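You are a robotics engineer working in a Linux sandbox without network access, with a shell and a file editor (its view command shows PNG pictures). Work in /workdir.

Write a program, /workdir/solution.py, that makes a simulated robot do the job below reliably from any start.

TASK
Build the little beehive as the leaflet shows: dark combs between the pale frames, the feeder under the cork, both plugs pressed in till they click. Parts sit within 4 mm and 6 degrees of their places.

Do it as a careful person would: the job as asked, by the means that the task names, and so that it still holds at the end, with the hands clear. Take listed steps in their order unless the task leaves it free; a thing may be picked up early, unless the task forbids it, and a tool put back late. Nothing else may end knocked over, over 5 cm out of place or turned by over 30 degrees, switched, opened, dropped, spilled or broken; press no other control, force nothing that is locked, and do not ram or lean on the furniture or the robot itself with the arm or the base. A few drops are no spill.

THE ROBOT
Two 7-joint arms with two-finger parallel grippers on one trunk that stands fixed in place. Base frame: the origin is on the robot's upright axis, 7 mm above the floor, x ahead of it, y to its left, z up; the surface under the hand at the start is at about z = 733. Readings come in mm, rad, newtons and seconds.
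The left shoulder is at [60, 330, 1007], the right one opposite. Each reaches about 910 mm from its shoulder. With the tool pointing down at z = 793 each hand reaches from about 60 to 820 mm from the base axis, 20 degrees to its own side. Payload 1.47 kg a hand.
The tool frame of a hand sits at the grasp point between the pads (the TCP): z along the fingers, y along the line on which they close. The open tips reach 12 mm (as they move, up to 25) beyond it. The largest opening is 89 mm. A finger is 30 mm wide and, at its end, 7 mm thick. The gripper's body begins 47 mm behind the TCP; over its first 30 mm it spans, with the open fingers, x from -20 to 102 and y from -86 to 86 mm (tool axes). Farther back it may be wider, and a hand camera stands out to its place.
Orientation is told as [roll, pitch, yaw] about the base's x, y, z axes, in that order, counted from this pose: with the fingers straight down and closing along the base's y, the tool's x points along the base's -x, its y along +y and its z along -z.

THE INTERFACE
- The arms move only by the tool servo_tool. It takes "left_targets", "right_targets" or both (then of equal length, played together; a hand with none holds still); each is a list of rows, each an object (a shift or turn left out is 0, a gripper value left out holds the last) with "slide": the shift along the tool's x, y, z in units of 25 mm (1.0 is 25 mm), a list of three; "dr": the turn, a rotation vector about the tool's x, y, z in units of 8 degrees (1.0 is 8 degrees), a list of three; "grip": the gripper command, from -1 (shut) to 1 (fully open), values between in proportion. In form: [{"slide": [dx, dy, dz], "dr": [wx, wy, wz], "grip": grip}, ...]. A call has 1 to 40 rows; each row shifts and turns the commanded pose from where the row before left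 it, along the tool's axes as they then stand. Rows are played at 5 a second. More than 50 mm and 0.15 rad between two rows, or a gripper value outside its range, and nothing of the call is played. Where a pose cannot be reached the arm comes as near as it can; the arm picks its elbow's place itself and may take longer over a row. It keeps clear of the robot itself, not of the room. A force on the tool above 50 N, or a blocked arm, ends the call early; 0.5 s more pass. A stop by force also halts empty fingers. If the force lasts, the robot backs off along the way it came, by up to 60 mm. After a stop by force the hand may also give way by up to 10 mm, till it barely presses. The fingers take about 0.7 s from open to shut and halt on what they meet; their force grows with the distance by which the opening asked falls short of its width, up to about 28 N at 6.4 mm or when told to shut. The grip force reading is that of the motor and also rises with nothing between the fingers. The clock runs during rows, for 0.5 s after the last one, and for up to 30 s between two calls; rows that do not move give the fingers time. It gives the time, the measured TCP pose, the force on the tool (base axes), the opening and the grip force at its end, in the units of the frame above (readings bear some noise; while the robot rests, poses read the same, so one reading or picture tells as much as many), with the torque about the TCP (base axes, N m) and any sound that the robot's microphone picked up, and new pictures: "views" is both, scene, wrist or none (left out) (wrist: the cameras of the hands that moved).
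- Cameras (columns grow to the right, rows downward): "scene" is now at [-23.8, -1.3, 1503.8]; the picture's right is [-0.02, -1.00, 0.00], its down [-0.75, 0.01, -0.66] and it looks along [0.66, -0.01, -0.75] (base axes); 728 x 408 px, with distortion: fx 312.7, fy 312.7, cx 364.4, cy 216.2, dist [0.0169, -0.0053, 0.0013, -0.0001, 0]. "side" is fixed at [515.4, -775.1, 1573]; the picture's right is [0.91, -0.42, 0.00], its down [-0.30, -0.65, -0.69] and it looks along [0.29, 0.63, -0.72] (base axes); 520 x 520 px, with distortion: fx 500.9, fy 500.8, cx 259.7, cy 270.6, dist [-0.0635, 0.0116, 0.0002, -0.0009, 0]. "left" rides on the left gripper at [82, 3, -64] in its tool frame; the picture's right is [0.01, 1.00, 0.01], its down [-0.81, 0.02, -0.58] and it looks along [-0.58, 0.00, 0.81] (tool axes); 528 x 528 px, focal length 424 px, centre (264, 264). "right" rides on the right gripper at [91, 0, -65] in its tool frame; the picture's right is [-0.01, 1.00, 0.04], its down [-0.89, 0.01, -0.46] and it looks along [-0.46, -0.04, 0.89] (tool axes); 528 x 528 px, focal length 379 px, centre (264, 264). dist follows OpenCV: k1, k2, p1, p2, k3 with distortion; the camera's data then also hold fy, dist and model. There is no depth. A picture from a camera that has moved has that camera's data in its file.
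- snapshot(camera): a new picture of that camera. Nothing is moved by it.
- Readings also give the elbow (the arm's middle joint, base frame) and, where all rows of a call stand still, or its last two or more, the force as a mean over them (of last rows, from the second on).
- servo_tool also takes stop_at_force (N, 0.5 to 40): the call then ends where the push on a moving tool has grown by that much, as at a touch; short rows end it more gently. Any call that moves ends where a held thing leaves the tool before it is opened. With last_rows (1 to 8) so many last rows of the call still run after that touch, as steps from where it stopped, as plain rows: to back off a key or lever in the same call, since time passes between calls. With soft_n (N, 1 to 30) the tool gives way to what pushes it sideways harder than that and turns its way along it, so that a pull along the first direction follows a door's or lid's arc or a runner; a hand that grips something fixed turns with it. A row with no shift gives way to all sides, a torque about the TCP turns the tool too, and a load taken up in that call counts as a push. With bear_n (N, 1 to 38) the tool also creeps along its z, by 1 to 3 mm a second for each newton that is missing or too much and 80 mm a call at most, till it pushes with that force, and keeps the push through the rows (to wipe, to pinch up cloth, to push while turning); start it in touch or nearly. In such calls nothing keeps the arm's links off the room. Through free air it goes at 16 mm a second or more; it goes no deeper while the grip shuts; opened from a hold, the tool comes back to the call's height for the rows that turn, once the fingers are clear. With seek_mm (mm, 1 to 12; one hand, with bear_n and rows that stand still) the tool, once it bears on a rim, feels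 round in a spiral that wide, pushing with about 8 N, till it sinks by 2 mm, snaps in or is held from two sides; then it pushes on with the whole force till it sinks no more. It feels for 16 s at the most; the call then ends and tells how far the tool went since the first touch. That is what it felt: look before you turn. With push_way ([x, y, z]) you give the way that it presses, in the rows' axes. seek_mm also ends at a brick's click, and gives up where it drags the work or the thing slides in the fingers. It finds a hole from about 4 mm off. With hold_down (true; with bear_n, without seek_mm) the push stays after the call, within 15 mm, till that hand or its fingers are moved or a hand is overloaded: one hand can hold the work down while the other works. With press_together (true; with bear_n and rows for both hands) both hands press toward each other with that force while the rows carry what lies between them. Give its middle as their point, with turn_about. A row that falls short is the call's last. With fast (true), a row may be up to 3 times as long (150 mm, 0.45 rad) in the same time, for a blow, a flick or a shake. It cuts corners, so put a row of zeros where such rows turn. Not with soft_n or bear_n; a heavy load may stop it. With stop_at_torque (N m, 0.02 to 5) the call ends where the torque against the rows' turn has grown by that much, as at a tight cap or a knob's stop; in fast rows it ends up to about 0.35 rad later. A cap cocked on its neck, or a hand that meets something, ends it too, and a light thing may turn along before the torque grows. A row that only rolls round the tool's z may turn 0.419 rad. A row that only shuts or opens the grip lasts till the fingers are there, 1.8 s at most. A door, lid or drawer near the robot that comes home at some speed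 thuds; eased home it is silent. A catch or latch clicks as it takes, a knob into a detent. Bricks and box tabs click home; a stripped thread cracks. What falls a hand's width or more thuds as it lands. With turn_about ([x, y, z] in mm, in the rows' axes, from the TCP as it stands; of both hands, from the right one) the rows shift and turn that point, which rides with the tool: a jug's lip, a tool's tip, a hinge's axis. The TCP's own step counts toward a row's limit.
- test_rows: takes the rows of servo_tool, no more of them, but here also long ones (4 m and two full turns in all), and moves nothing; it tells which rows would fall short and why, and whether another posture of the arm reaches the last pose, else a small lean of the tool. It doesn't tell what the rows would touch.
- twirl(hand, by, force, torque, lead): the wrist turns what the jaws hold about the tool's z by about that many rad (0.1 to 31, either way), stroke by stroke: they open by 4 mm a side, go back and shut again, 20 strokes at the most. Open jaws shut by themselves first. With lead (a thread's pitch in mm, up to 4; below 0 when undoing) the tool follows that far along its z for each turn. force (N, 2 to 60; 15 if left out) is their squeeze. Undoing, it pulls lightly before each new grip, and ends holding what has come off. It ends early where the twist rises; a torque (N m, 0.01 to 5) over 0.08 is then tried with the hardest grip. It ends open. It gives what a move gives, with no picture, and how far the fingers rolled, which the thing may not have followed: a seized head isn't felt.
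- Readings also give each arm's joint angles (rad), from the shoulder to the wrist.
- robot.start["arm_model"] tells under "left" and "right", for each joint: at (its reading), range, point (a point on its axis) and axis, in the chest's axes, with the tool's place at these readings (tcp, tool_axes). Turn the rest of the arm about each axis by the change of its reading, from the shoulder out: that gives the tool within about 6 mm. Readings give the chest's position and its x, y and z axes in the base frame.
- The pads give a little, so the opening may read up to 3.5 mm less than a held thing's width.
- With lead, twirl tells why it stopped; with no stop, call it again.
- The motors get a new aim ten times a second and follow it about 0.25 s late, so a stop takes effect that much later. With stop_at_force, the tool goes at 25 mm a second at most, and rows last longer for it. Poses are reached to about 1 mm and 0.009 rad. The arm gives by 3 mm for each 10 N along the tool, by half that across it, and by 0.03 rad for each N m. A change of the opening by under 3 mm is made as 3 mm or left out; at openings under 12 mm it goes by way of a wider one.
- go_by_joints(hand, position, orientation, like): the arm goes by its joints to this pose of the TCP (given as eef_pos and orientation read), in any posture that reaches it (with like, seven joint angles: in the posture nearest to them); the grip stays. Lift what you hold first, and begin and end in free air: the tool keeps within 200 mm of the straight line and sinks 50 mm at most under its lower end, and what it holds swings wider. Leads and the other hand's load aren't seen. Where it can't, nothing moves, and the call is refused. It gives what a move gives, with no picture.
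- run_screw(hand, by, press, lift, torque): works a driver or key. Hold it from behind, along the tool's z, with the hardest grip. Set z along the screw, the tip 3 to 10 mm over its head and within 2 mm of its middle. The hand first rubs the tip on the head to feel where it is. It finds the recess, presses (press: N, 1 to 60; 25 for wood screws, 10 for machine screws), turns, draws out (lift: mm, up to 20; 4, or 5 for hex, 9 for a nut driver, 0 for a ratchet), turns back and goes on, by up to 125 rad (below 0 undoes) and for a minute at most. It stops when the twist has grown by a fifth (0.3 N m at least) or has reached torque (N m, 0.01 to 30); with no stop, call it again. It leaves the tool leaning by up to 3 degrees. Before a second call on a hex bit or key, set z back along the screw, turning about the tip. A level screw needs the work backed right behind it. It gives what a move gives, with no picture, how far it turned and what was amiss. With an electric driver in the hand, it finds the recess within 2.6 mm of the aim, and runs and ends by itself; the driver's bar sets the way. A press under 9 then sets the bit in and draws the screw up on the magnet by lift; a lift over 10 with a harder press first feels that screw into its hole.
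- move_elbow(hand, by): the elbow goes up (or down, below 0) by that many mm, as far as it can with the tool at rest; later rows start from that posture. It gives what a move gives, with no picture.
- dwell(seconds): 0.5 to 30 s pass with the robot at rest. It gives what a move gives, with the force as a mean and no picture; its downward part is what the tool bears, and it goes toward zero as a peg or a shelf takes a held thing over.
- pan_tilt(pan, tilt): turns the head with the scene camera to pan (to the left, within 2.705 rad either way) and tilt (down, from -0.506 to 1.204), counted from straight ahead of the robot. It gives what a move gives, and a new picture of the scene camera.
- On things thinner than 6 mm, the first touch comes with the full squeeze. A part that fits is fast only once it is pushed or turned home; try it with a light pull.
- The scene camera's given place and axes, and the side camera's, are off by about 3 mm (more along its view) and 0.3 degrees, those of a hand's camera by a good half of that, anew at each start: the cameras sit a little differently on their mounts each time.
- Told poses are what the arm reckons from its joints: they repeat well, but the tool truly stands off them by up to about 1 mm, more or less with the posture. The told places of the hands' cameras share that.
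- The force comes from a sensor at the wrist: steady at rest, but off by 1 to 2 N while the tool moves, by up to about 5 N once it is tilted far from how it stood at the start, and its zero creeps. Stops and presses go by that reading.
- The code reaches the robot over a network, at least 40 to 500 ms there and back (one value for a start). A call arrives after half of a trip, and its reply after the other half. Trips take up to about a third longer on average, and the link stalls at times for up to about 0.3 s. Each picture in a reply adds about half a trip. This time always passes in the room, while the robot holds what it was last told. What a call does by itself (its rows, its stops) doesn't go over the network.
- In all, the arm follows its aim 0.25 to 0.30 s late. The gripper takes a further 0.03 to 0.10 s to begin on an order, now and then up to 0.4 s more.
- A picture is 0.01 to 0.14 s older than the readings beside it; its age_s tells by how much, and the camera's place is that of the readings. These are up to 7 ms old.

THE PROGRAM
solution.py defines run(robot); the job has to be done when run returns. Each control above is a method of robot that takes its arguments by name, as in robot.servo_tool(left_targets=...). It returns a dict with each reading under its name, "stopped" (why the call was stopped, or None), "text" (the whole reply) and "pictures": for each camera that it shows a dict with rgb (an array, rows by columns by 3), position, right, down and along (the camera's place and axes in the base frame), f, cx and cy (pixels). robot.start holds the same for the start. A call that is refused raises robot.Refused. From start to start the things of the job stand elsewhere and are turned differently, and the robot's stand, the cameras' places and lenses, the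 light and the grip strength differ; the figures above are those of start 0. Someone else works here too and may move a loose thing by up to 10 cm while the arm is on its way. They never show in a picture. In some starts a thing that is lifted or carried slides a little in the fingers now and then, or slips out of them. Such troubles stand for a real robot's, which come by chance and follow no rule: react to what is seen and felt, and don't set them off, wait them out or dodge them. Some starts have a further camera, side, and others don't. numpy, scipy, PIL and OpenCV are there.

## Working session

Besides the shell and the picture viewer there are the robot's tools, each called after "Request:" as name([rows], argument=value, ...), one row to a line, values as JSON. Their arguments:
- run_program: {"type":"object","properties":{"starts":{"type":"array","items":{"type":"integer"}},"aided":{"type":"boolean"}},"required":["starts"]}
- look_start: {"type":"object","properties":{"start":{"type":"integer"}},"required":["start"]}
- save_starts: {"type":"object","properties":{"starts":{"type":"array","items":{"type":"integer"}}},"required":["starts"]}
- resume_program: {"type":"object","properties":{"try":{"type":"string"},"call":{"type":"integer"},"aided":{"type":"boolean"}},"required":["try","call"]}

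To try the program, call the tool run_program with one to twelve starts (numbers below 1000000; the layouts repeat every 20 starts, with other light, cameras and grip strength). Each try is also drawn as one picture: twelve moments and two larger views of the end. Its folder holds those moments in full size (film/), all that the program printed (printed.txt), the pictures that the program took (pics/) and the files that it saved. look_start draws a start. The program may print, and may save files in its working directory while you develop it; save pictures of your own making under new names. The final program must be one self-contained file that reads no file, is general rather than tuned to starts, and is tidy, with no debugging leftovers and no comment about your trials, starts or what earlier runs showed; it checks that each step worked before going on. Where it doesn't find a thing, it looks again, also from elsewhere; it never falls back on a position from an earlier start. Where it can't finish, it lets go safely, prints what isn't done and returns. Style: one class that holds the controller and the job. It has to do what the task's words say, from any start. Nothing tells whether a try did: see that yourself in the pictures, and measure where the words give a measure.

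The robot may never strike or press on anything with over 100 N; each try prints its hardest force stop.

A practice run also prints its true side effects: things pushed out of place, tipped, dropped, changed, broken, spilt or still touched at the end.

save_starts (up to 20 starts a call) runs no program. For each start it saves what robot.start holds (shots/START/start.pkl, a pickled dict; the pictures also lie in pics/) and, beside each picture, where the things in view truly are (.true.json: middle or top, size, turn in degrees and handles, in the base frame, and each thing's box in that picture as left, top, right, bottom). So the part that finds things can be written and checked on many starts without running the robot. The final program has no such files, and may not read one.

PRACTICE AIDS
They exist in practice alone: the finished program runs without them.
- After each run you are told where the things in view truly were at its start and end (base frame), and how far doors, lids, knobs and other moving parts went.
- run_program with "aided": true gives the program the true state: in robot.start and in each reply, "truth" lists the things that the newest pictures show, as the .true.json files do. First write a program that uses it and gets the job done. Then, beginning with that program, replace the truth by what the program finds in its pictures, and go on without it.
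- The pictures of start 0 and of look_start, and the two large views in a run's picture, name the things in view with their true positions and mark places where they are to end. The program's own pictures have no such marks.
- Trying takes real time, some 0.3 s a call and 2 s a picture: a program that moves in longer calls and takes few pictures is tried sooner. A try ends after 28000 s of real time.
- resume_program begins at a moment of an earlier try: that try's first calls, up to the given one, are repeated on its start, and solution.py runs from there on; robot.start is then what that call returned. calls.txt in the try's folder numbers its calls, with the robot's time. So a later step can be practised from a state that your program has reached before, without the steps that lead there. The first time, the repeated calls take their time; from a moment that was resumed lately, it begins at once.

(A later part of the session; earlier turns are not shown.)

View /workdir/runs/002_start1/pics/000_scene.png

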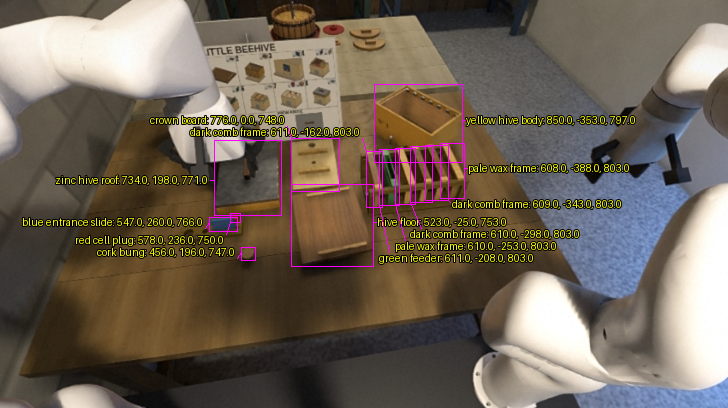

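View /workdir/runs/002_start1/pics/000_side.png

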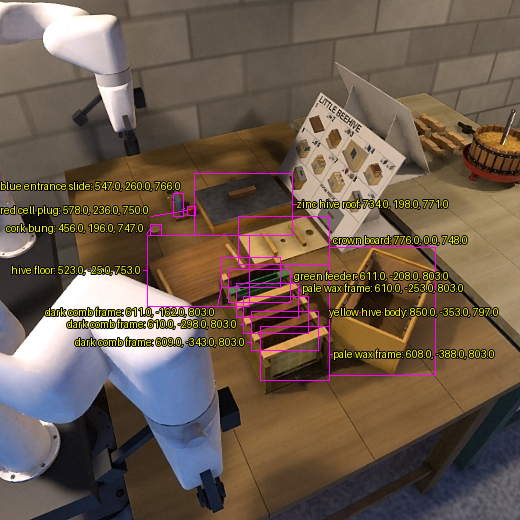

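```bash
cd /workdir; mkdir -p dev v; cat > dev/ov.py <<'E'
import pickle, json, glob, numpy as np, cv2
for k in range(2):
  for cam in ['scene']:
    ims=[]
    for s in range(k*10,k*10+10):
        d=pickle.load(open(f'shots/{s}/start.pkl','rb'))
        im=d['pictures'][cam]['rgb'][:,:,::-1].copy()
        cv2.putText(im,str(s),(5,25),0,1,(0,255,255),2)
        ims.append(im)
    cv2.imwrite(f'v/ov{k}.png',np.vstack([np.hstack(ims[i:i+2]) for i in range(0,10,2)]))
for s in range(20):
    d=pickle.load(open(f'shots/{s}/start.pkl','rb'))
    th={}
    for f in glob.glob(f'shots/{s}/pics/*.true.json'):
        for t in json.load(open(f))['things']:
            th[(t['name'],tuple(t['centre']))]=t
    print('START',s,list(d['pictures']),d['left_eef_pos'],d['right_eef_pos'],d['head pan, tilt'],[ (p['f']) for p in d['pictures'].values()])
    for k in sorted(th):
        t=th[k]; print('   ',t['name'],t['centre'],t['size'],t['yaw'],t['tilt'],t['foot_top_z'],{a:b for a,b in t.items() if a not in ('name','centre','size','yaw','tilt','foot_top_z','box')} or '')
E
python3 dev/ov.py | sed 's/\.0\b//g'
```

```text
START 0 ['scene', 'right', 'left', 'side'] [445.5, 125.6, 978.6] [399.4, -234, 1043.3] [-0.017, 0.85] [312.7, 379.4, 423.5, 500.9]
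    blue entrance slide [564, 221, 760] [55, 6, 54] -81 0 [733, 787] 
    cork bung [501, 236, 742] [31, 31, 18] 133 0 [733, 751] 
    crown board [854, 23, 742] [207, 135, 18] -86 0 [733, 752] 
    dark comb frame [699, -194, 794] [18, 135, 92] -81 0 [748, 840] 
    dark comb frame [719, -320, 794] [18, 135, 92] -81 0 [748, 840] 
    dark comb frame [726, -362, 794] [18, 135, 92] -81 0 [748, 840] 
    green feeder [706, -236, 794] [24, 135, 92] -81 0 [748, 840] 
    hive floor [671, -22, 747] [220, 175, 28] -78 0 [733, 761] 
    pale wax frame [713, -278, 794] [18, 135, 92] -81 0 [748, 840] 
    pale wax frame [732, -404, 794] [18, 135, 92] -81 0 [748, 840] 
    red cell plug [713, 137, 745] [20, 20, 23] -71 0 [733, 756] 
    yellow hive body [938, -317, 789] [220, 157, 111] -149 0 [733, 844] 
    zinc hive roof [747, 306, 765] [238, 166, 63] -135 0 [733, 796] 
START 1 ['scene', 'right', 'left', 'side'] [435.6, 156.4, 1068.4] [355, -600.8, 1020.6] [-0.159, 0.897] [331.5, 361, 386.4, 443.5]
    blue entrance slide [547, 260, 766] [59, 6, 57] -91 0 [738, 795] 
    cork bung [456, 196, 747] [33, 33, 19] -130 0 [738, 756] 
    crown board [776, 0, 748] [220, 144, 20] -1 0 [738, 757] 
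    dark comb frame [609, -343, 803] [19, 144, 98] -91 0 [754, 852] 
    dark comb frame [610, -298, 803] [19, 144, 98] -91 0 [754, 852] 
    dark comb frame [611, -162, 803] [19, 144, 98] -91 0 [754, 852] 
    green feeder [611, -208, 803] [26, 144, 98] -91 0 [754, 852] 
    hive floor [523, -25, 753] [234, 187, 29] -176 0 [738, 767] 
    pale wax frame [608, -388, 803] [19, 144, 98] -91 0 [754, 852] 
    pale wax frame [610, -253, 803] [19, 144, 98] -91 0 [754, 852] 
    red cell plug [578, 236, 750] [22, 22, 25] -40 4 [737, 764] 
    yellow hive body [850, -353, 797] [234, 168, 118] -145 0 [738, 856] 
    zinc hive roof [734, 198, 771] [254, 177, 67] 180 0 [738, 805] 
START 2 ['scene', 'right', 'left', 'side'] [422.9, 187.5, 1014.7] [475.9, -635.9, 1002.4] [-0.166, 0.761] [350, 428.3, 364.4, 404.9]
    blue entrance slide [579, 321, 768] [56, 6, 54] -88 0 [741, 795] 
    cork bung [895, 265, 750] [32, 32, 18] -81 0 [741, 759] 
    crown board [777, 58, 750] [210, 137, 19] -107 0 [741, 760] 
    dark comb frame [656, -113, 803] [18, 137, 94] -89 0 [756, 849] 
    dark comb frame [658, -242, 803] [18, 137, 94] -89 0 [756, 849] 
    dark comb frame [659, -285, 803] [18, 137, 94] -89 0 [756, 849] 
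    green feeder [657, -156, 803] [24, 137, 94] -89 0 [756, 849] 
    hive floor [551, 77, 755] [223, 178, 28] -29 0 [741, 769] 
    pale wax frame [658, -199, 803] [18, 137, 94] -89 0 [756, 849] 
    pale wax frame [660, -328, 803] [18, 137, 94] -89 0 [756, 849] 
    red cell plug [539, 245, 753] [21, 21, 23] 167 0 [741, 764] 
    yellow hive body [871, -278, 797] [223, 160, 112] 169 0 [741, 853] 
    zinc hive roof [728, 374, 773] [241, 168, 64] -79 0 [741, 805] 
START 3 ['scene', 'right', 'left', 'side'] [354.3, 166.9, 1096.6] [434.3, -159.8, 1054.2] [-0.134, 0.881] [347.4, 358.1, 368.2, 488.2]
    blue entrance slide [588, 238, 769] [56, 6, 54] -96 0 [742, 796] 
    cork bung [591, 166, 751] [32, 32, 18] 7 0 [742, 760] 
    crown board [806, -31, 751] [208, 136, 19] -97 0 [742, 761] 
    dark comb frame [593, -367, 804] [18, 136, 93] -96 0 [757, 850] 
    dark comb frame [598, -324, 804] [18, 136, 93] -96 0 [757, 850] 
    dark comb frame [612, -197, 804] [18, 136, 93] -96 0 [757, 850] 
    green feeder [607, -239, 804] [24, 136, 93] -96 0 [757, 850] 
    hive floor [546, -38, 756] [221, 177, 28] 15 0 [742, 770] 
    pale wax frame [589, -409, 804] [18, 136, 93] -96 0 [757, 850] 
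    pale wax frame [603, -282, 804] [18, 136, 93] -96 0 [757, 850] 
    red cell plug [594, 291, 756] [20, 20, 23] -101 0 [744, 767] 
    yellow hive body [863, -317, 798] [221, 158, 112] 141 0 [742, 854] 
    zinc hive roof [779, 280, 774] [240, 167, 63] -77 0 [742, 805] 
START 4 ['scene', 'right', 'left', 'side'] [357.2, 161.7, 1088] [477.6, -633.8, 1037.9] [0.073, 0.862] [280, 398.7, 429.4, 463.4]
    blue entrance slide [530, 291, 761] [58, 6, 56] -87 0 [733, 789] 
    cork bung [566, 466, 742] [33, 33, 18] 12 0 [733, 751] 
    crown board [798, 108, 743] [217, 141, 19] -86 0 [733, 752] 
    dark comb frame [624, -129, 797] [18, 141, 97] -87 0 [748, 845] 
    dark comb frame [631, -262, 797] [18, 141, 97] -87 0 [748, 845] 
    dark comb frame [633, -307, 797] [18, 141, 97] -87 0 [748, 845] 
    green feeder [626, -173, 797] [25, 141, 97] -87 0 [748, 845] 
    hive floor [549, 87, 748] [230, 184, 29] -96 0 [733, 762] 
    pale wax frame [629, -218, 797] [18, 141, 97] -87 0 [748, 845] 
    pale wax frame [636, -351, 797] [18, 141, 97] -87 0 [748, 845] 
    red cell plug [459, 288, 745] [21, 21, 24] 175 0 [733, 757] 
    yellow hive body [908, -197, 791] [230, 165, 116] 151 0 [733, 849] 
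    zinc hive roof [723, 428, 766] [250, 174, 66] 83 0 [733, 799] 
START 5 ['scene', 'right', 'left', 'side'] [371.3, 124.6, 1076] [355, -600.9, 1064.7] [-0.01, 0.895] [336.7, 445.8, 388, 631.3]
    blue entrance slide [556, 274, 757] [56, 6, 54] -83 0 [730, 784] 
    cork bung [420, 219, 739] [31, 31, 18] -19 0 [730, 748] 
    crown board [859, -26, 740] [207, 135, 19] -87 0 [730, 749] 
    dark comb frame [675, -146, 791] [18, 135, 93] -83 0 [745, 838] 
    dark comb frame [690, -273, 791] [18, 135, 93] -83 0 [745, 838] 
    dark comb frame [695, -315, 791] [18, 135, 93] -83 0 [745, 838] 
    green feeder [680, -188, 791] [24, 135, 93] -83 0 [745, 838] 
    hive floor [593, -29, 744] [220, 176, 28] -164 0 [730, 758] 
    pale wax frame [685, -231, 791] [18, 135, 93] -83 0 [745, 838] 
    pale wax frame [700, -357, 791] [18, 135, 93] -83 0 [745, 838] 
    red cell plug [494, 192, 742] [20, 20, 23] -160 0 [730, 753] 
    yellow hive body [916, -241, 786] [220, 158, 111] 15 0 [730, 841] 
    zinc hive roof [752, 338, 762] [239, 167, 63] 131 0 [730, 793] 
START 6 ['scene', 'right', 'left', 'side'] [438, 336.4, 1003.3] [408.4, -528, 1078.3] [0.087, 0.918] [285.1, 433.7, 357.4, 428.9]
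    blue entrance slide [542, 347, 765] [59, 6, 57] -90 0 [737, 794] 
    cork bung [488, 506, 746] [34, 34, 19] -121 0 [737, 756] 
    crown board [727, 107, 747] [221, 144, 20] -120 0 [737, 757] 
    dark comb frame [615, -74, 802] [19, 144, 99] -90 0 [753, 851] 
    dark comb frame [616, -210, 802] [19, 144, 99] -90 0 [753, 851] 
    dark comb frame [617, -255, 802] [19, 144, 99] -90 0 [753, 851] 
    green feeder [616, -119, 802] [26, 144, 99] -90 0 [753, 851] 
    hive floor [493, 142, 752] [235, 187, 30] 77 0 [737, 766] 
    pale wax frame [616, -165, 802] [19, 144, 99] -90 0 [753, 851] 
    pale wax frame [617, -301, 802] [19, 144, 99] -90 0 [753, 851] 
    red cell plug [573, 398, 749] [22, 22, 25] -3 3 [736, 762] 
    yellow hive body [924, -176, 796] [235, 168, 118] -68 0 [737, 855] 
    zinc hive roof [718, 509, 770] [254, 177, 67] 79 0 [737, 804] 
START 7 ['scene', 'right', 'left', 'side'] [442.5, 299, 1021.4] [378.3, -572.6, 1092.9] [0.058, 0.916] [262.9, 400.5, 398.9, 456]
    blue entrance slide [556, 282, 767] [57, 6, 55] -84 0 [740, 795] 
    cork bung [427, 246, 749] [32, 32, 18] -90 0 [740, 758] 
    crown board [749, 129, 749] [213, 139, 19] 58 0 [740, 759] 
    dark comb frame [669, -130, 803] [18, 139, 95] -84 0 [755, 850] 
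    dark comb frame [683, -261, 803] [18, 139, 95] -84 0 [755, 850] 
    dark comb frame [687, -304, 803] [18, 139, 95] -84 0 [755, 850] 
    green feeder [674, -174, 803] [25, 139, 95] -84 0 [755, 850] 
    hive floor [475, 62, 754] [226, 181, 29] 153 0 [740, 768] 
    pale wax frame [678, -217, 803] [18, 139, 95] -84 0 [755, 850] 
    pale wax frame [692, -348, 803] [18, 139, 95] -84 0 [755, 850] 
    red cell plug [623, 291, 752] [21, 21, 24] -125 0 [740, 764] 
    yellow hive body [920, -298, 797] [226, 162, 114] -65 0 [740, 854] 
    zinc hive roof [698, 437, 772] [245, 171, 65] 11 0 [740, 805] 
START 8 ['scene', 'right', 'left', 'side'] [371.2, 124.1, 1073.8] [320.6, -633, 1041.2] [-0.469, 0.81] [271.8, 415.9, 416.9, 563.1]
    blue entrance slide [640, 187, 768] [57, 6, 55] -88 0 [740, 795] 
    cork bung [566, 168, 749] [32, 32, 18] -18 0 [740, 758] 
    crown board [880, -113, 750] [213, 139, 19] -80 0 [740, 759] 
    dark comb frame [721, -237, 803] [18, 139, 95] -88 0 [755, 851] 
    dark comb frame [725, -369, 803] [18, 139, 95] -88 0 [755, 851] 
    dark comb frame [726, -412, 803] [18, 139, 95] -88 0 [755, 851] 
    green feeder [722, -281, 803] [25, 139, 95] -88 0 [755, 851] 
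    hive floor [629, -81, 754] [227, 181, 29] -28 0 [740, 769] 
    pale wax frame [724, -325, 803] [18, 139, 95] -88 0 [755, 851] 
    pale wax frame [727, -456, 803] [18, 139, 95] -88 0 [755, 851] 
    red cell plug [656, 95, 752] [21, 21, 24] 16 0 [740, 764] 
    yellow hive body [897, -364, 797] [227, 162, 114] 90 0 [740, 855] 
    zinc hive roof [820, 271, 773] [246, 171, 65] 67 0 [740, 805] 
START 9 ['scene', 'right', 'left', 'side'] [385.1, 256.8, 1080.3] [477.7, -632.2, 1003.3] [0.166, 0.749] [280.6, 443.1, 407.4, 511.8]
    blue entrance slide [574, 305, 768] [58, 6, 56] -85 0 [740, 796] 
    cork bung [540, 198, 749] [33, 33, 18] 82 0 [740, 759] 
    crown board [819, 74, 750] [217, 141, 19] -85 0 [740, 760] 
    dark comb frame [679, -106, 804] [18, 141, 97] -85 0 [756, 853] 
    dark comb frame [690, -239, 804] [18, 141, 97] -85 0 [756, 853] 
    dark comb frame [694, -284, 804] [18, 141, 97] -85 0 [756, 853] 
    green feeder [683, -151, 804] [25, 141, 97] -85 0 [756, 853] 
    hive floor [596, 50, 755] [231, 184, 29] -177 0 [740, 769] 
    pale wax frame [687, -195, 804] [18, 141, 97] -85 0 [756, 853] 
    pale wax frame [698, -328, 804] [18, 141, 97] -85 0 [756, 853] 
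    red cell plug [569, 364, 754] [21, 21, 24] -85 0 [742, 766] 
    yellow hive body [883, -218, 798] [231, 165, 116] -101 0 [740, 857] 
    zinc hive roof [753, 401, 773] [250, 174, 66] -6 0 [740, 806] 
START 10 ['scene', 'right', 'left', 'side'] [427, 177.9, 1028.1] [412.5, -208.9, 1055.7] [-0.166, 0.929] [323.3, 446.2, 382.5, 502.3]
    blue entrance slide [585, 231, 773] [57, 6, 55] -96 0 [745, 801] 
    cork bung [365, 116, 754] [32, 32, 18] 34 0 [745, 764] 
    crown board [723, 5, 755] [214, 139, 19] -105 0 [745, 764] 
    dark comb frame [592, -375, 808] [18, 139, 95] -96 0 [761, 856] 
    dark comb frame [597, -331, 808] [18, 139, 95] -96 0 [761, 856] 
    dark comb frame [610, -200, 808] [18, 139, 95] -96 0 [761, 856] 
    green feeder [606, -244, 808] [25, 139, 95] -96 0 [761, 856] 
    hive floor [529, 32, 760] [227, 181, 29] -112 0 [745, 774] 
    pale wax frame [587, -418, 808] [18, 139, 95] -96 0 [761, 856] 
    pale wax frame [601, -288, 808] [18, 139, 95] -96 0 [761, 856] 
    red cell plug [591, 284, 759] [21, 21, 24] -96 0 [747, 771] 
    yellow hive body [832, -346, 803] [227, 163, 114] -23 0 [745, 860] 
    zinc hive roof [769, 355, 778] [246, 172, 65] 55 0 [745, 810] 
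START 11 ['scene', 'right', 'left', 'side'] [427.4, 177.3, 1063.7] [388.3, -251.5, 1087.8] [-0.271, 0.881] [341.4, 385.6, 368.3, 529.9]
    blue entrance slide [636, 181, 769] [58, 6, 56] -101 0 [741, 797] 
    cork bung [576, 181, 751] [33, 33, 18] 169 0 [741, 760] 
    crown board [826, -149, 751] [216, 141, 19] -97 0 [741, 761] 
    dark comb frame [587, -426, 805] [18, 141, 96] -101 0 [757, 853] 
    dark comb frame [595, -383, 805] [18, 141, 96] -101 0 [757, 853] 
    dark comb frame [621, -252, 805] [18, 141, 96] -101 0 [757, 853] 
    green feeder [613, -296, 805] [25, 141, 96] -101 0 [757, 853] 
    hive floor [588, -40, 756] [230, 183, 29] 53 0 [741, 770] 
    pale wax frame [578, -470, 805] [18, 141, 96] -101 0 [757, 853] 
    pale wax frame [604, -339, 805] [18, 141, 96] -101 0 [757, 853] 
    red cell plug [689, 165, 754] [21, 21, 24] 26 0 [741, 766] 
    yellow hive body [800, -522, 799] [230, 164, 116] 135 0 [742, 857] 
    zinc hive roof [869, 218, 774] [249, 174, 66] -104 0 [742, 807] 
START 12 ['scene', 'right', 'left', 'side'] [443.4, 297.5, 991.7] [378.5, -573, 1063.8] [0.033, 0.885] [334.9, 421.3, 404.5, 499.5]
    blue entrance slide [596, 282, 761] [59, 6, 57] -92 0 [732, 789] 
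    cork bung [414, 201, 741] [34, 34, 19] -67 0 [732, 751] 
    crown board [818, 50, 742] [222, 145, 20] 71 0 [732, 752] 
    dark comb frame [647, -323, 797] [19, 145, 99] -92 0 [748, 847] 
    dark comb frame [648, -277, 797] [19, 145, 99] -92 0 [748, 847] 
    dark comb frame [652, -140, 797] [19, 145, 99] -92 0 [748, 847] 
    green feeder [651, -186, 797] [26, 145, 99] -92 0 [748, 847] 
    hive floor [563, 53, 747] [236, 188, 30] 93 0 [732, 762] 
    pale wax frame [645, -368, 797] [19, 145, 99] -92 0 [748, 847] 
    pale wax frame [650, -232, 797] [19, 145, 99] -92 0 [748, 847] 
    red cell plug [598, 337, 746] [22, 22, 25] -92 0 [734, 759] 
    yellow hive body [874, -286, 791] [236, 169, 119] 62 0 [732, 851] 
    zinc hive roof [775, 321, 766] [256, 178, 67] -13 0 [732, 799] 
START 13 ['scene', 'right', 'left', 'side'] [448.3, 115.1, 1026.4] [492.3, -275.4, 1002.6] [-0.066, 0.916] [286, 418.8, 404.4, 384.1]
    blue entrance slide [611, 222, 762] [59, 6, 58] -97 0 [733, 791] 
    cork bung [517, 160, 742] [34, 34, 19] 24 0 [733, 752] 
    crown board [709, -46, 743] [222, 145, 20] -174 0 [733, 753] 
    dark comb frame [610, -385, 798] [19, 145, 99] -97 0 [749, 848] 
    dark comb frame [615, -339, 798] [19, 145, 99] -97 0 [749, 848] 
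    dark comb frame [631, -204, 798] [19, 145, 99] -97 0 [749, 848] 
    green feeder [626, -249, 798] [26, 145, 99] -97 0 [749, 848] 
    hive floor [481, -39, 748] [236, 188, 30] 95 0 [733, 763] 
    pale wax frame [605, -430, 798] [19, 145, 99] -97 0 [749, 848] 
    pale wax frame [621, -294, 798] [19, 145, 99] -97 0 [749, 848] 
    red cell plug [624, 156, 745] [22, 22, 25] -14 0 [733, 758] 
    yellow hive body [811, -411, 792] [236, 169, 119] -76 0 [733, 852] 
    zinc hive roof [815, 368, 767] [256, 178, 67] 180 0 [733, 800] 
START 14 ['scene', 'right', 'left', 'side'] [403.8, 228.1, 1043.2] [459.6, -656.3, 1035.7] [-0.012, 0.869] [257.1, 382.3, 391.6, 459.3]
    blue entrance slide [582, 287, 762] [59, 6, 57] -94 0 [734, 791] 
    cork bung [493, 452, 743] [34, 34, 19] 31 0 [734, 752] 
    crown board [814, 45, 744] [222, 145, 20] -96 0 [734, 753] 
    dark comb frame [606, -319, 799] [19, 145, 99] -94 0 [749, 848] 
    dark comb frame [609, -274, 799] [19, 145, 99] -94 0 [749, 848] 
    dark comb frame [620, -138, 799] [19, 145, 99] -94 0 [749, 848] 
    green feeder [616, -183, 799] [26, 145, 99] -94 0 [749, 848] 
    hive floor [572, 41, 748] [236, 188, 30] 66 0 [734, 763] 
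    pale wax frame [602, -365, 799] [19, 145, 99] -94 0 [749, 848] 
    pale wax frame [613, -228, 799] [19, 145, 99] -94 0 [749, 848] 
    red cell plug [517, 224, 746] [22, 22, 25] -65 0 [734, 758] 
    yellow hive body [891, -330, 793] [236, 169, 119] -64 0 [734, 852] 
    zinc hive roof [776, 319, 767] [255, 178, 67] -99 0 [734, 801] 
START 15 ['scene', 'right', 'left', 'side'] [369, 131.7, 1081.4] [519.2, -310, 1011.9] [-0.468, 0.78] [281.1, 435.1, 354.3, 565.9]
    blue entrance slide [679, 184, 774] [57, 6, 55] -104 0 [746, 802] 
    cork bung [576, 139, 756] [33, 33, 18] -136 0 [746, 765] 
    crown board [779, -98, 756] [214, 140, 19] -102 0 [746, 766] 
    dark comb frame [603, -417, 810] [18, 140, 96] -104 0 [762, 857] 
    dark comb frame [614, -374, 810] [18, 140, 96] -104 0 [762, 857] 
    dark comb frame [645, -246, 810] [18, 140, 96] -104 0 [762, 857] 
    green feeder [635, -289, 810] [25, 140, 96] -104 0 [762, 857] 
    hive floor [544, -49, 761] [228, 182, 29] 66 0 [746, 775] 
    pale wax frame [592, -460, 810] [18, 140, 96] -104 0 [762, 857] 
    pale wax frame [624, -331, 810] [18, 140, 96] -104 0 [762, 857] 
    red cell plug [633, 134, 758] [21, 21, 24] -134 0 [746, 770] 
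    yellow hive body [861, -389, 804] [228, 163, 115] 50 0 [747, 861] 
    zinc hive roof [928, 288, 779] [247, 172, 65] -78 0 [746, 812] 
START 16 ['scene', 'right', 'left', 'side'] [442.1, 136.2, 1017.7] [534.2, -274.8, 975.9] [-0.112, 0.867] [279.4, 355, 374.8, 577]
    blue entrance slide [717, 168, 759] [57, 6, 56] -105 0 [731, 787] 
    cork bung [617, 62, 740] [33, 33, 18] 84 0 [731, 749] 
    crown board [879, -128, 741] [215, 140, 19] -109 0 [731, 750] 
    dark comb frame [633, -432, 794] [18, 140, 96] -105 0 [746, 842] 
    dark comb frame [644, -390, 794] [18, 140, 96] -105 0 [746, 842] 
    dark comb frame [678, -262, 794] [18, 140, 96] -105 0 [746, 842] 
    green feeder [667, -304, 794] [25, 140, 96] -105 0 [746, 842] 
    hive floor [634, -109, 745] [228, 182, 29] 166 0 [731, 760] 
    pale wax frame [622, -475, 794] [18, 140, 96] -105 0 [746, 842] 
    pale wax frame [655, -347, 794] [18, 140, 96] -105 0 [746, 842] 
    red cell plug [694, 70, 743] [21, 21, 24] 0 0 [731, 755] 
    yellow hive body [889, -407, 788] [228, 163, 115] 170 0 [731, 846] 
    zinc hive roof [898, 206, 764] [247, 172, 65] -113 0 [731, 796] 
START 17 ['scene', 'right', 'left', 'side'] [487.4, 243.8, 1000.1] [463.1, -652.3, 1011.6] [-0.04, 0.857] [299, 381.7, 400.3, 536.8]
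    blue entrance slide [679, 269, 776] [56, 6, 54] -93 0 [749, 803] 
    cork bung [719, 382, 761] [32, 32, 18] -141 21 [745, 777] 
    crown board [822, 146, 758] [208, 135, 19] -177 0 [749, 768] 
    dark comb frame [715, -335, 810] [18, 135, 93] -93 0 [764, 857] 
    dark comb frame [717, -292, 810] [18, 135, 93] -93 0 [764, 857] 
    dark comb frame [724, -164, 810] [18, 135, 93] -93 0 [764, 857] 
    green feeder [722, -207, 810] [24, 135, 93] -93 0 [764, 857] 
    hive floor [580, 70, 763] [221, 176, 28] -84 0 [749, 777] 
    pale wax frame [712, -377, 810] [18, 135, 93] -93 0 [764, 857] 
    pale wax frame [719, -249, 810] [18, 135, 93] -93 0 [764, 857] 
    red cell plug [715, 306, 761] [20, 20, 23] -97 0 [749, 772] 
    yellow hive body [922, -345, 805] [221, 158, 111] -88 0 [749, 860] 
    zinc hive roof [885, 393, 781] [239, 167, 63] 111 0 [749, 812] 
START 18 ['scene', 'right', 'left', 'side'] [404.8, 223.8, 1086.3] [476.9, -634.9, 985.3] [0.141, 0.871] [367.2, 413.4, 446.2, 498.6]
    blue entrance slide [599, 305, 763] [56, 6, 54] -85 0 [736, 790] 
    cork bung [587, 493, 745] [32, 32, 18] -82 0 [736, 754] 
    crown board [810, 173, 745] [209, 136, 19] -67 0 [736, 754] 
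    dark comb frame [703, -118, 797] [18, 136, 93] -85 0 [751, 844] 
    dark comb frame [713, -246, 797] [18, 136, 93] -85 0 [751, 844] 
    dark comb frame [717, -289, 797] [18, 136, 93] -85 0 [751, 844] 
    green feeder [706, -160, 797] [24, 136, 93] -85 0 [751, 844] 
    hive floor [597, 89, 750] [222, 178, 28] 38 0 [736, 764] 
    pale wax frame [710, -203, 797] [18, 136, 93] -85 0 [751, 844] 
    pale wax frame [720, -332, 797] [18, 136, 93] -85 0 [751, 844] 
    red cell plug [639, 289, 747] [21, 21, 23] -38 0 [736, 759] 
    yellow hive body [910, -223, 792] [222, 159, 112] -70 0 [736, 848] 
    zinc hive roof [760, 448, 768] [241, 168, 64] -99 0 [736, 799] 
START 19 ['scene', 'right', 'left', 'side'] [433, 163.6, 1053.8] [352.8, -603.3, 1048.4] [0.037, 0.958] [320.9, 366.3, 392.6, 360.4]
    blue entrance slide [536, 233, 779] [60, 6, 58] -93 0 [750, 807] 
    cork bung [454, 303, 759] [34, 34, 19] 166 0 [750, 769] 
    crown board [713, -29, 760] [223, 145, 20] 117 0 [750, 770] 
    dark comb frame [601, -371, 815] [19, 145, 99] -93 0 [766, 865] 
    dark comb frame [603, -325, 815] [19, 145, 99] -93 0 [766, 865] 
    dark comb frame [610, -188, 815] [19, 145, 99] -93 0 [766, 865] 
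    green feeder [608, -234, 815] [26, 145, 99] -93 0 [766, 865] 
    hive floor [419, 25, 765] [236, 189, 30] 5 0 [750, 780] 
    pale wax frame [599, -416, 815] [19, 145, 99] -93 0 [766, 865] 
    pale wax frame [606, -279, 815] [19, 145, 99] -93 0 [766, 865] 
    red cell plug [612, 175, 762] [22, 22, 25] 91 0 [750, 775] 
    yellow hive body [875, -361, 809] [236, 169, 119] -159 0 [750, 869] 
    zinc hive roof [751, 303, 783] [256, 179, 68] 13 0 [750, 817] 
```

View /workdir/v/ov0.png

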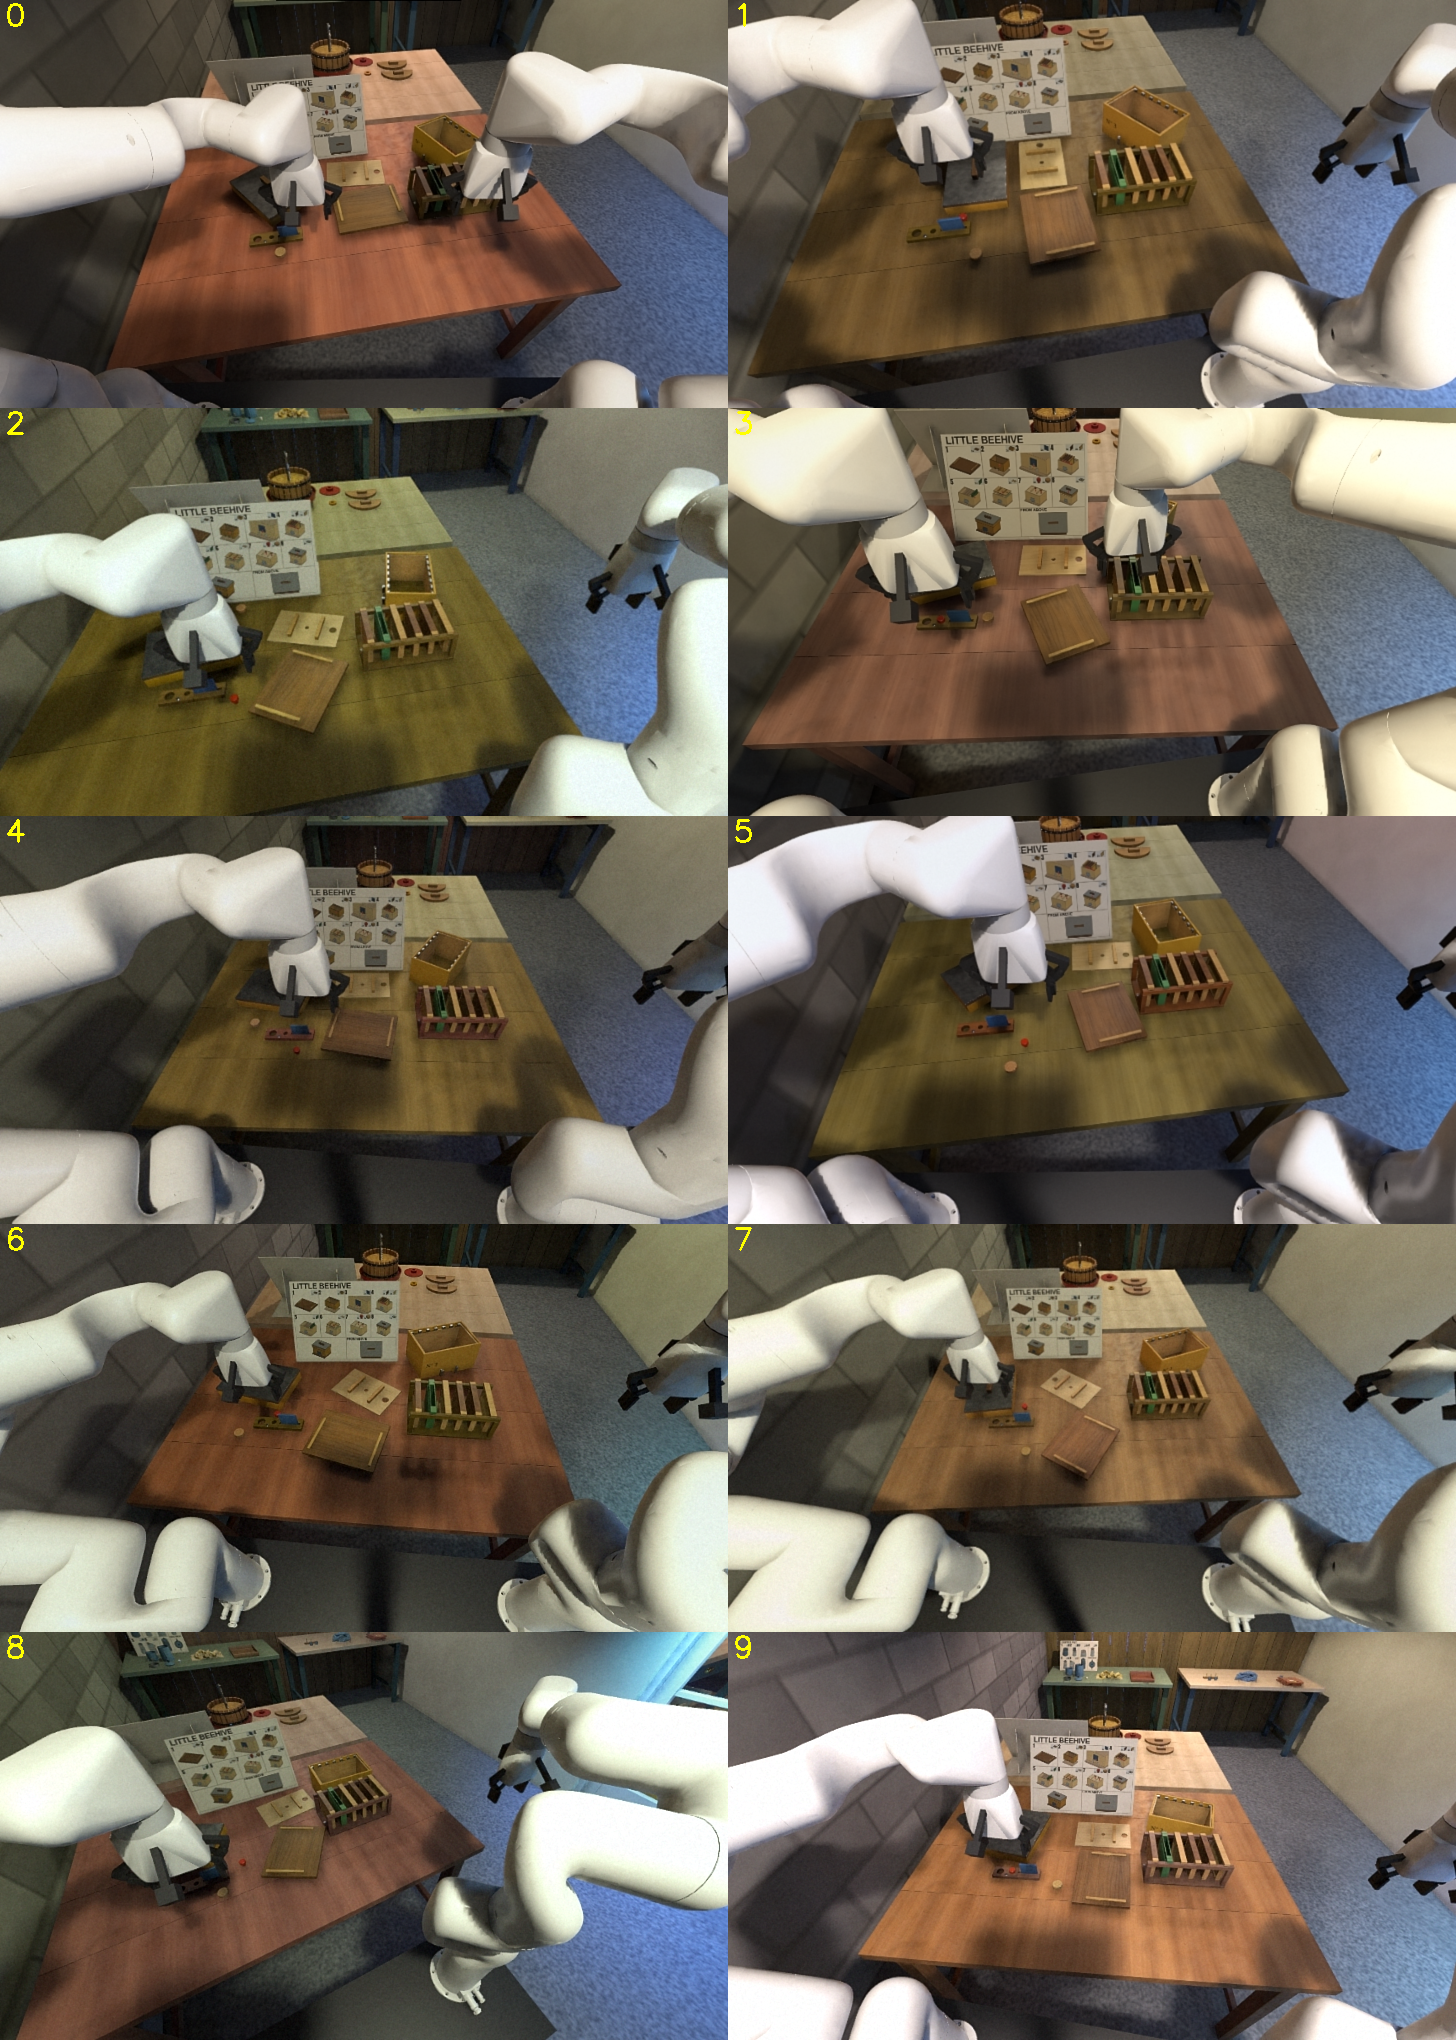

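View /workdir/v/ov1.png

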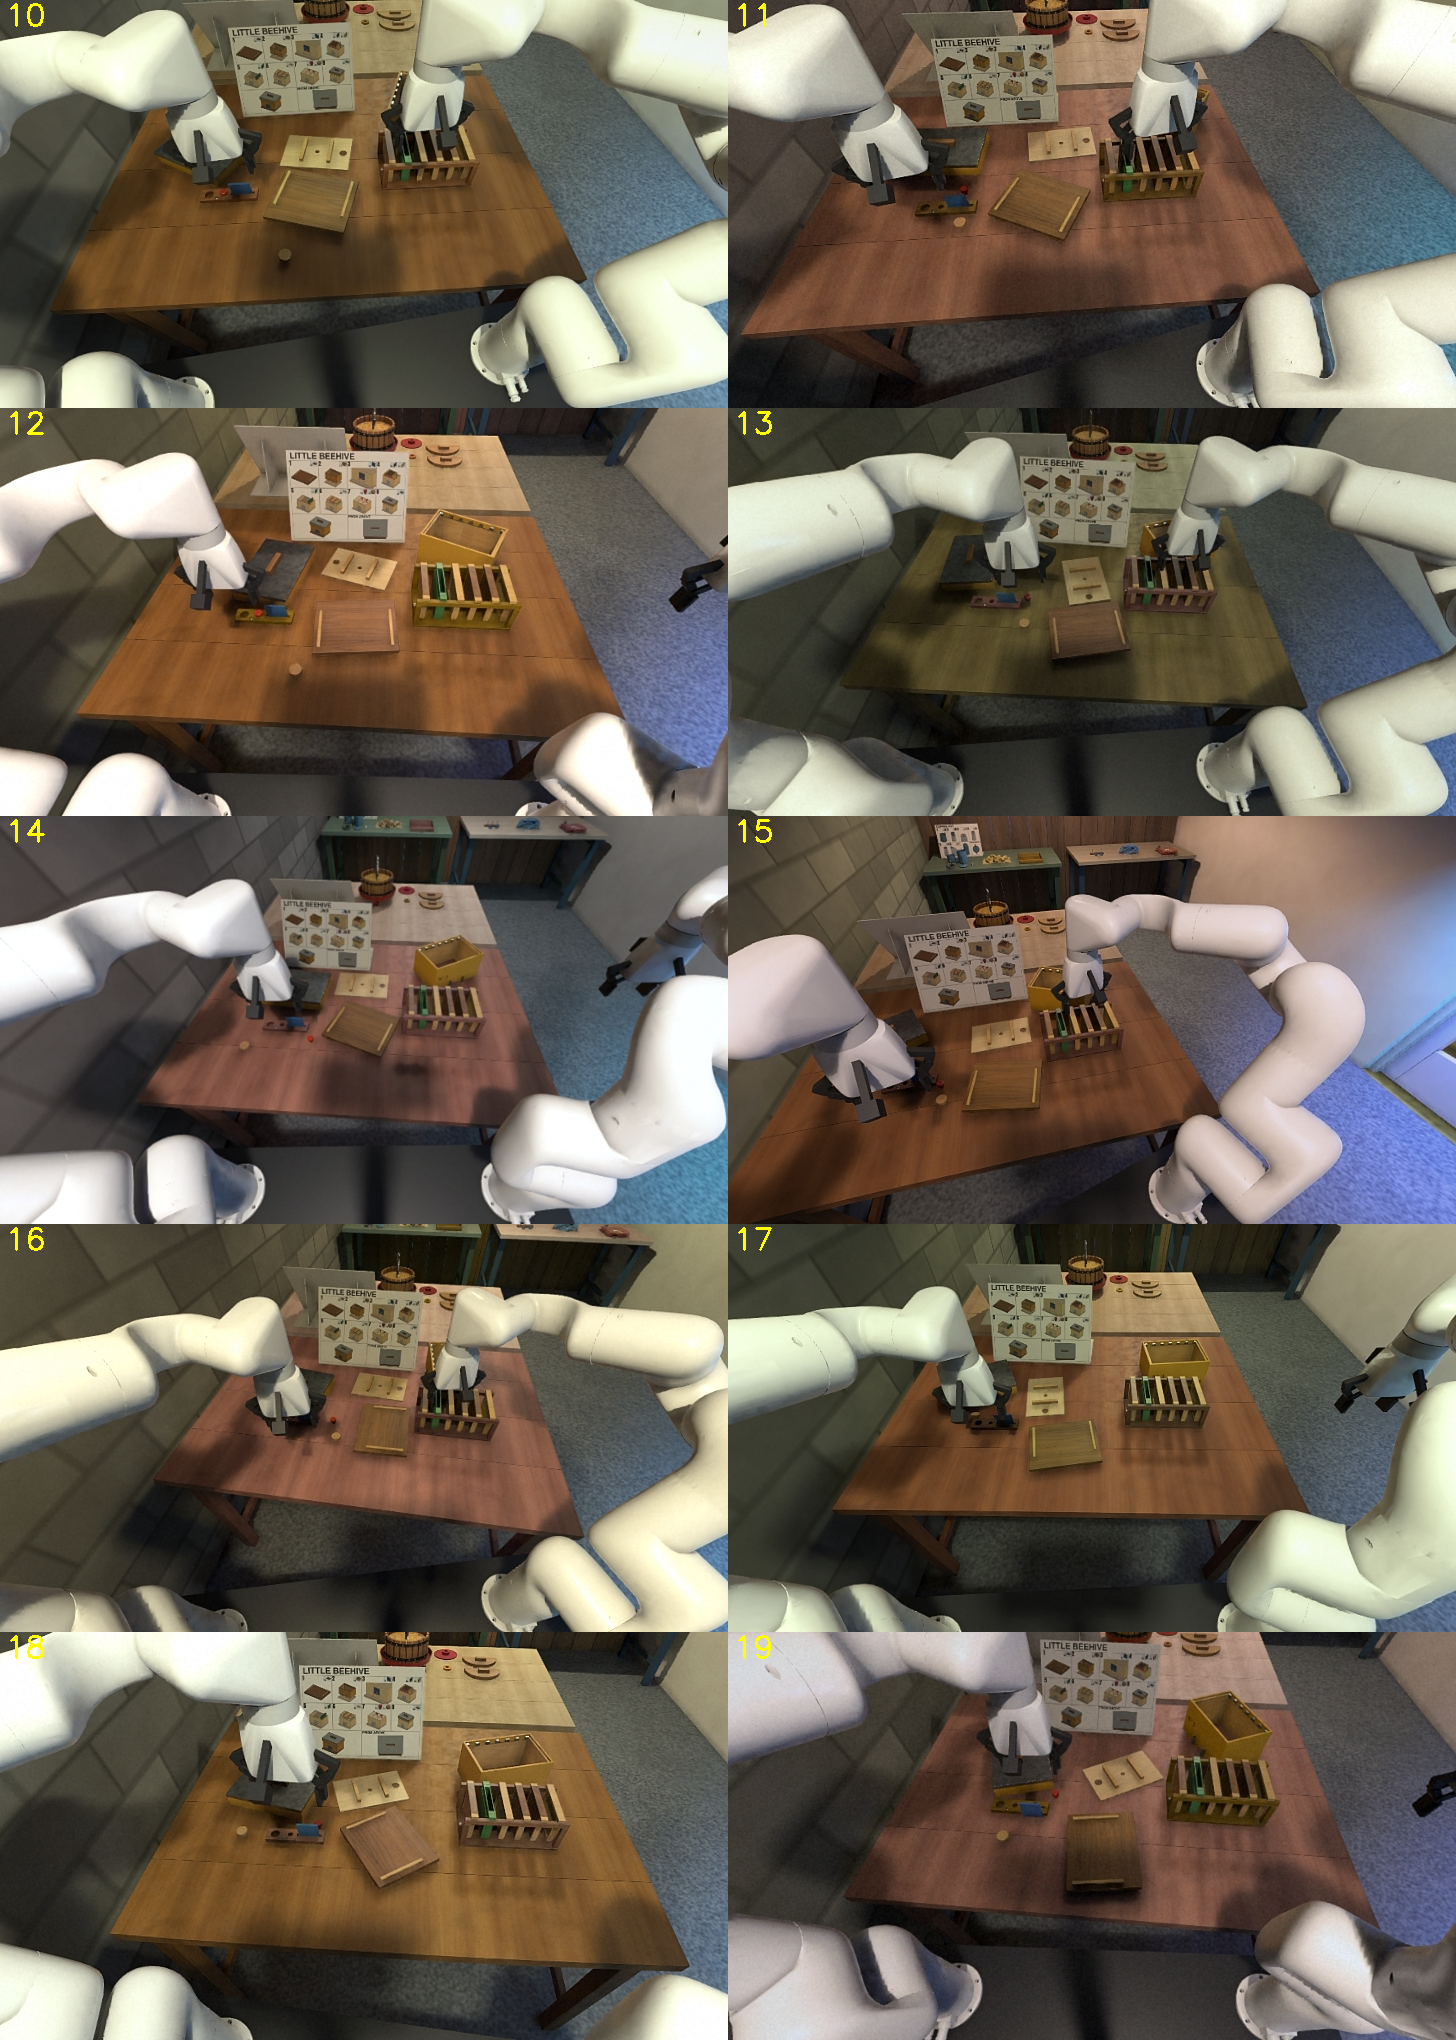

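```bash
cd /workdir; cat > dev/t.py <<'E'
import pickle, numpy as np, cv2
d=pickle.load(open('shots/12/start.pkl','rb'))
def ray(p,u,v):
    K=np.array([[p['f'],0,p['cx']],[0,p.get('fy',p['f']),p['cy']],[0,0,1]])
    x,y=cv2.undistortPoints(np.array([[[u,v]]],float),K,np.array(p.get('dist',np.zeros(5))))[0,0]
    return p['position'],p['right']*x+p['down']*y+p['along']
p=d['pictures']['scene']
for uv in [(291,134),(405,134)]:
    o,r=ray(p,*uv); print(o+r*(732-o[2])/r[2])
for uv in [(287,43),(409,44)]:
    o,r=ray(p,*uv); print([ (o+r*(z-o[2])/r[2]).round() for z in (950,1000,1050,1100)])
a=cv2.resize(p['rgb'][30:150,270:430,::-1],None,fx=6,fy=6,interpolation=cv2.INTER_CUBIC)
cv2.imwrite('v/a.png',a)
E
python3 dev/t.py
```

```text
[946.14659575 307.86362113 732.        ]
[ 960.55122412 -105.31118411  732.        ]
[array([1178.,  324.,  950.]), array([1069.,  295., 1000.]), array([ 960.,  265., 1050.]), array([ 851.,  236., 1100.])]
[array([1187., -109.,  950.]), array([1077.,  -99., 1000.]), array([ 967.,  -89., 1050.]), array([ 857.,  -79., 1100.])]
```

```bash
cd /workdir; cat > dev/lib0.py <<'E'
import numpy as np, cv2, pickle, time
from scipy.spatial.transform import Rotation as Rot
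R0=np.diag([-1.,1,-1])
def rpy(o): return Rot.from_euler('xyz',o).as_matrix()@R0
def to_rpy(R): return Rot.from_matrix(R@R0).as_euler('xyz')
def rz(a): return Rot.from_euler('z',a).as_matrix()
def down(yaw,pitch=0.,roll=0.): return rpy([np.radians(roll),np.radians(pitch),np.radians(yaw)])
np.set_printoptions(precision=2,suppress=True,linewidth=200)
class X:
    def __init__(s,robot):
        s.r=robot; s.last=robot.start; s.n=0; s.mount={}
        for h in ('left','right'):
            p=robot.start['pictures'].get(h) or robot.snapshot(camera=h)['pictures'][h]
            P,R=s.pose(h)
            s.mount[h]=(R.T@(p['position']-P),R.T@np.array([p['right'],p['down'],p['along']]).T)
    def pose(s,h): return np.array(s.last[h+'_eef_pos']),rpy(s.last[h+'_orientation'])
    def rows(s,h,P1,R1,step=40,ang=0.13,grip=None):
        P,R=s.pose(h)
        w=Rot.from_matrix(R.T@R1).as_rotvec(); d=np.array(P1)-P
        n=int(max(1,np.ceil(np.linalg.norm(d)/step),np.ceil(np.linalg.norm(w)/ang)))
        out=[]
        for i in range(n):
            row={'slide':list(R.T@d/n/25),'dr':list(np.degrees(w)/n/8)}
            if grip is not None: row['grip']=grip
            out.append(row); R=R@Rot.from_rotvec(w/n).as_matrix()
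        return out
    def move(s,h,P1,R1=None,step=40,ang=0.13,grip=None,**kw):
        if R1 is None: R1=s.pose(h)[1]
        rows=s.rows(h,P1,R1,step,ang,grip)
        for i in range(0,len(rows),40):
            s.last=s.r.servo_tool(**{h+'_targets':rows[i:i+40]},**kw)
            if s.last['stopped']: break
        P,R=s.pose(h)
        print('move',h,np.array(P1),'err',P-P1,np.degrees(Rot.from_matrix(R1.T@R).as_rotvec()),'F',s.last[h+'_ft_force'],'gap',s.last[h+'_finger_gap'],'q',s.last[h+'_joint angles'],s.last['stopped'],'t',s.last['time'])
        return s.last
    def snap(s,cam,name):
        r=s.r.snapshot(camera=cam); p=dict(r['pictures'][cam]); p['truth']=r.get('truth')
        p['state']={k:v for k,v in s.last.items() if k not in('pictures','truth','arm_model')}
        pickle.dump(p,open(f'{name}.pkl','wb')); return p
    def look(s,h,T,dist,yaw,pitch,name,roll=0):
        R=down(yaw,pitch,roll); c,M=s.mount[h]
        P=np.array(T)-R@M[:,2]*dist-R@c
        s.move(h,P,R); return s.snap(h,name)
E
cat dev/lib0.py > solution.py; cat >> solution.py <<'E'
def run(robot):
    x=X(robot)
    print(robot.start.get('truth'))
    x.move('left',[600,200,1050],down(0,-19))
    print(x.last['text'])
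    o=np.array([946,308,732.]); u=np.array([14.4,-413,0]); v=np.array([175,5,244.])
    x.look('left',o+u*.5+v*.5,430,0,-19,'leaf_all')
    for j,b in enumerate((.74,.46)):
        for i,a in enumerate((.125,.375,.625,.875)):
            x.look('left',o+u*a+v*b,150,0,-19,f'leaf_{j}{i}')
    x.look('left',o+u*.25+v*.2,190,0,-10,'leaf_20')
    x.look('left',o+u*.75+v*.2,190,0,-10,'leaf_21')
    x.move('left',[600,200,1050],down(0,0))
    print(robot.test_rows(left_targets=[{'slide':[-16,0,0]}]))
E
```

```text
(no output)
```

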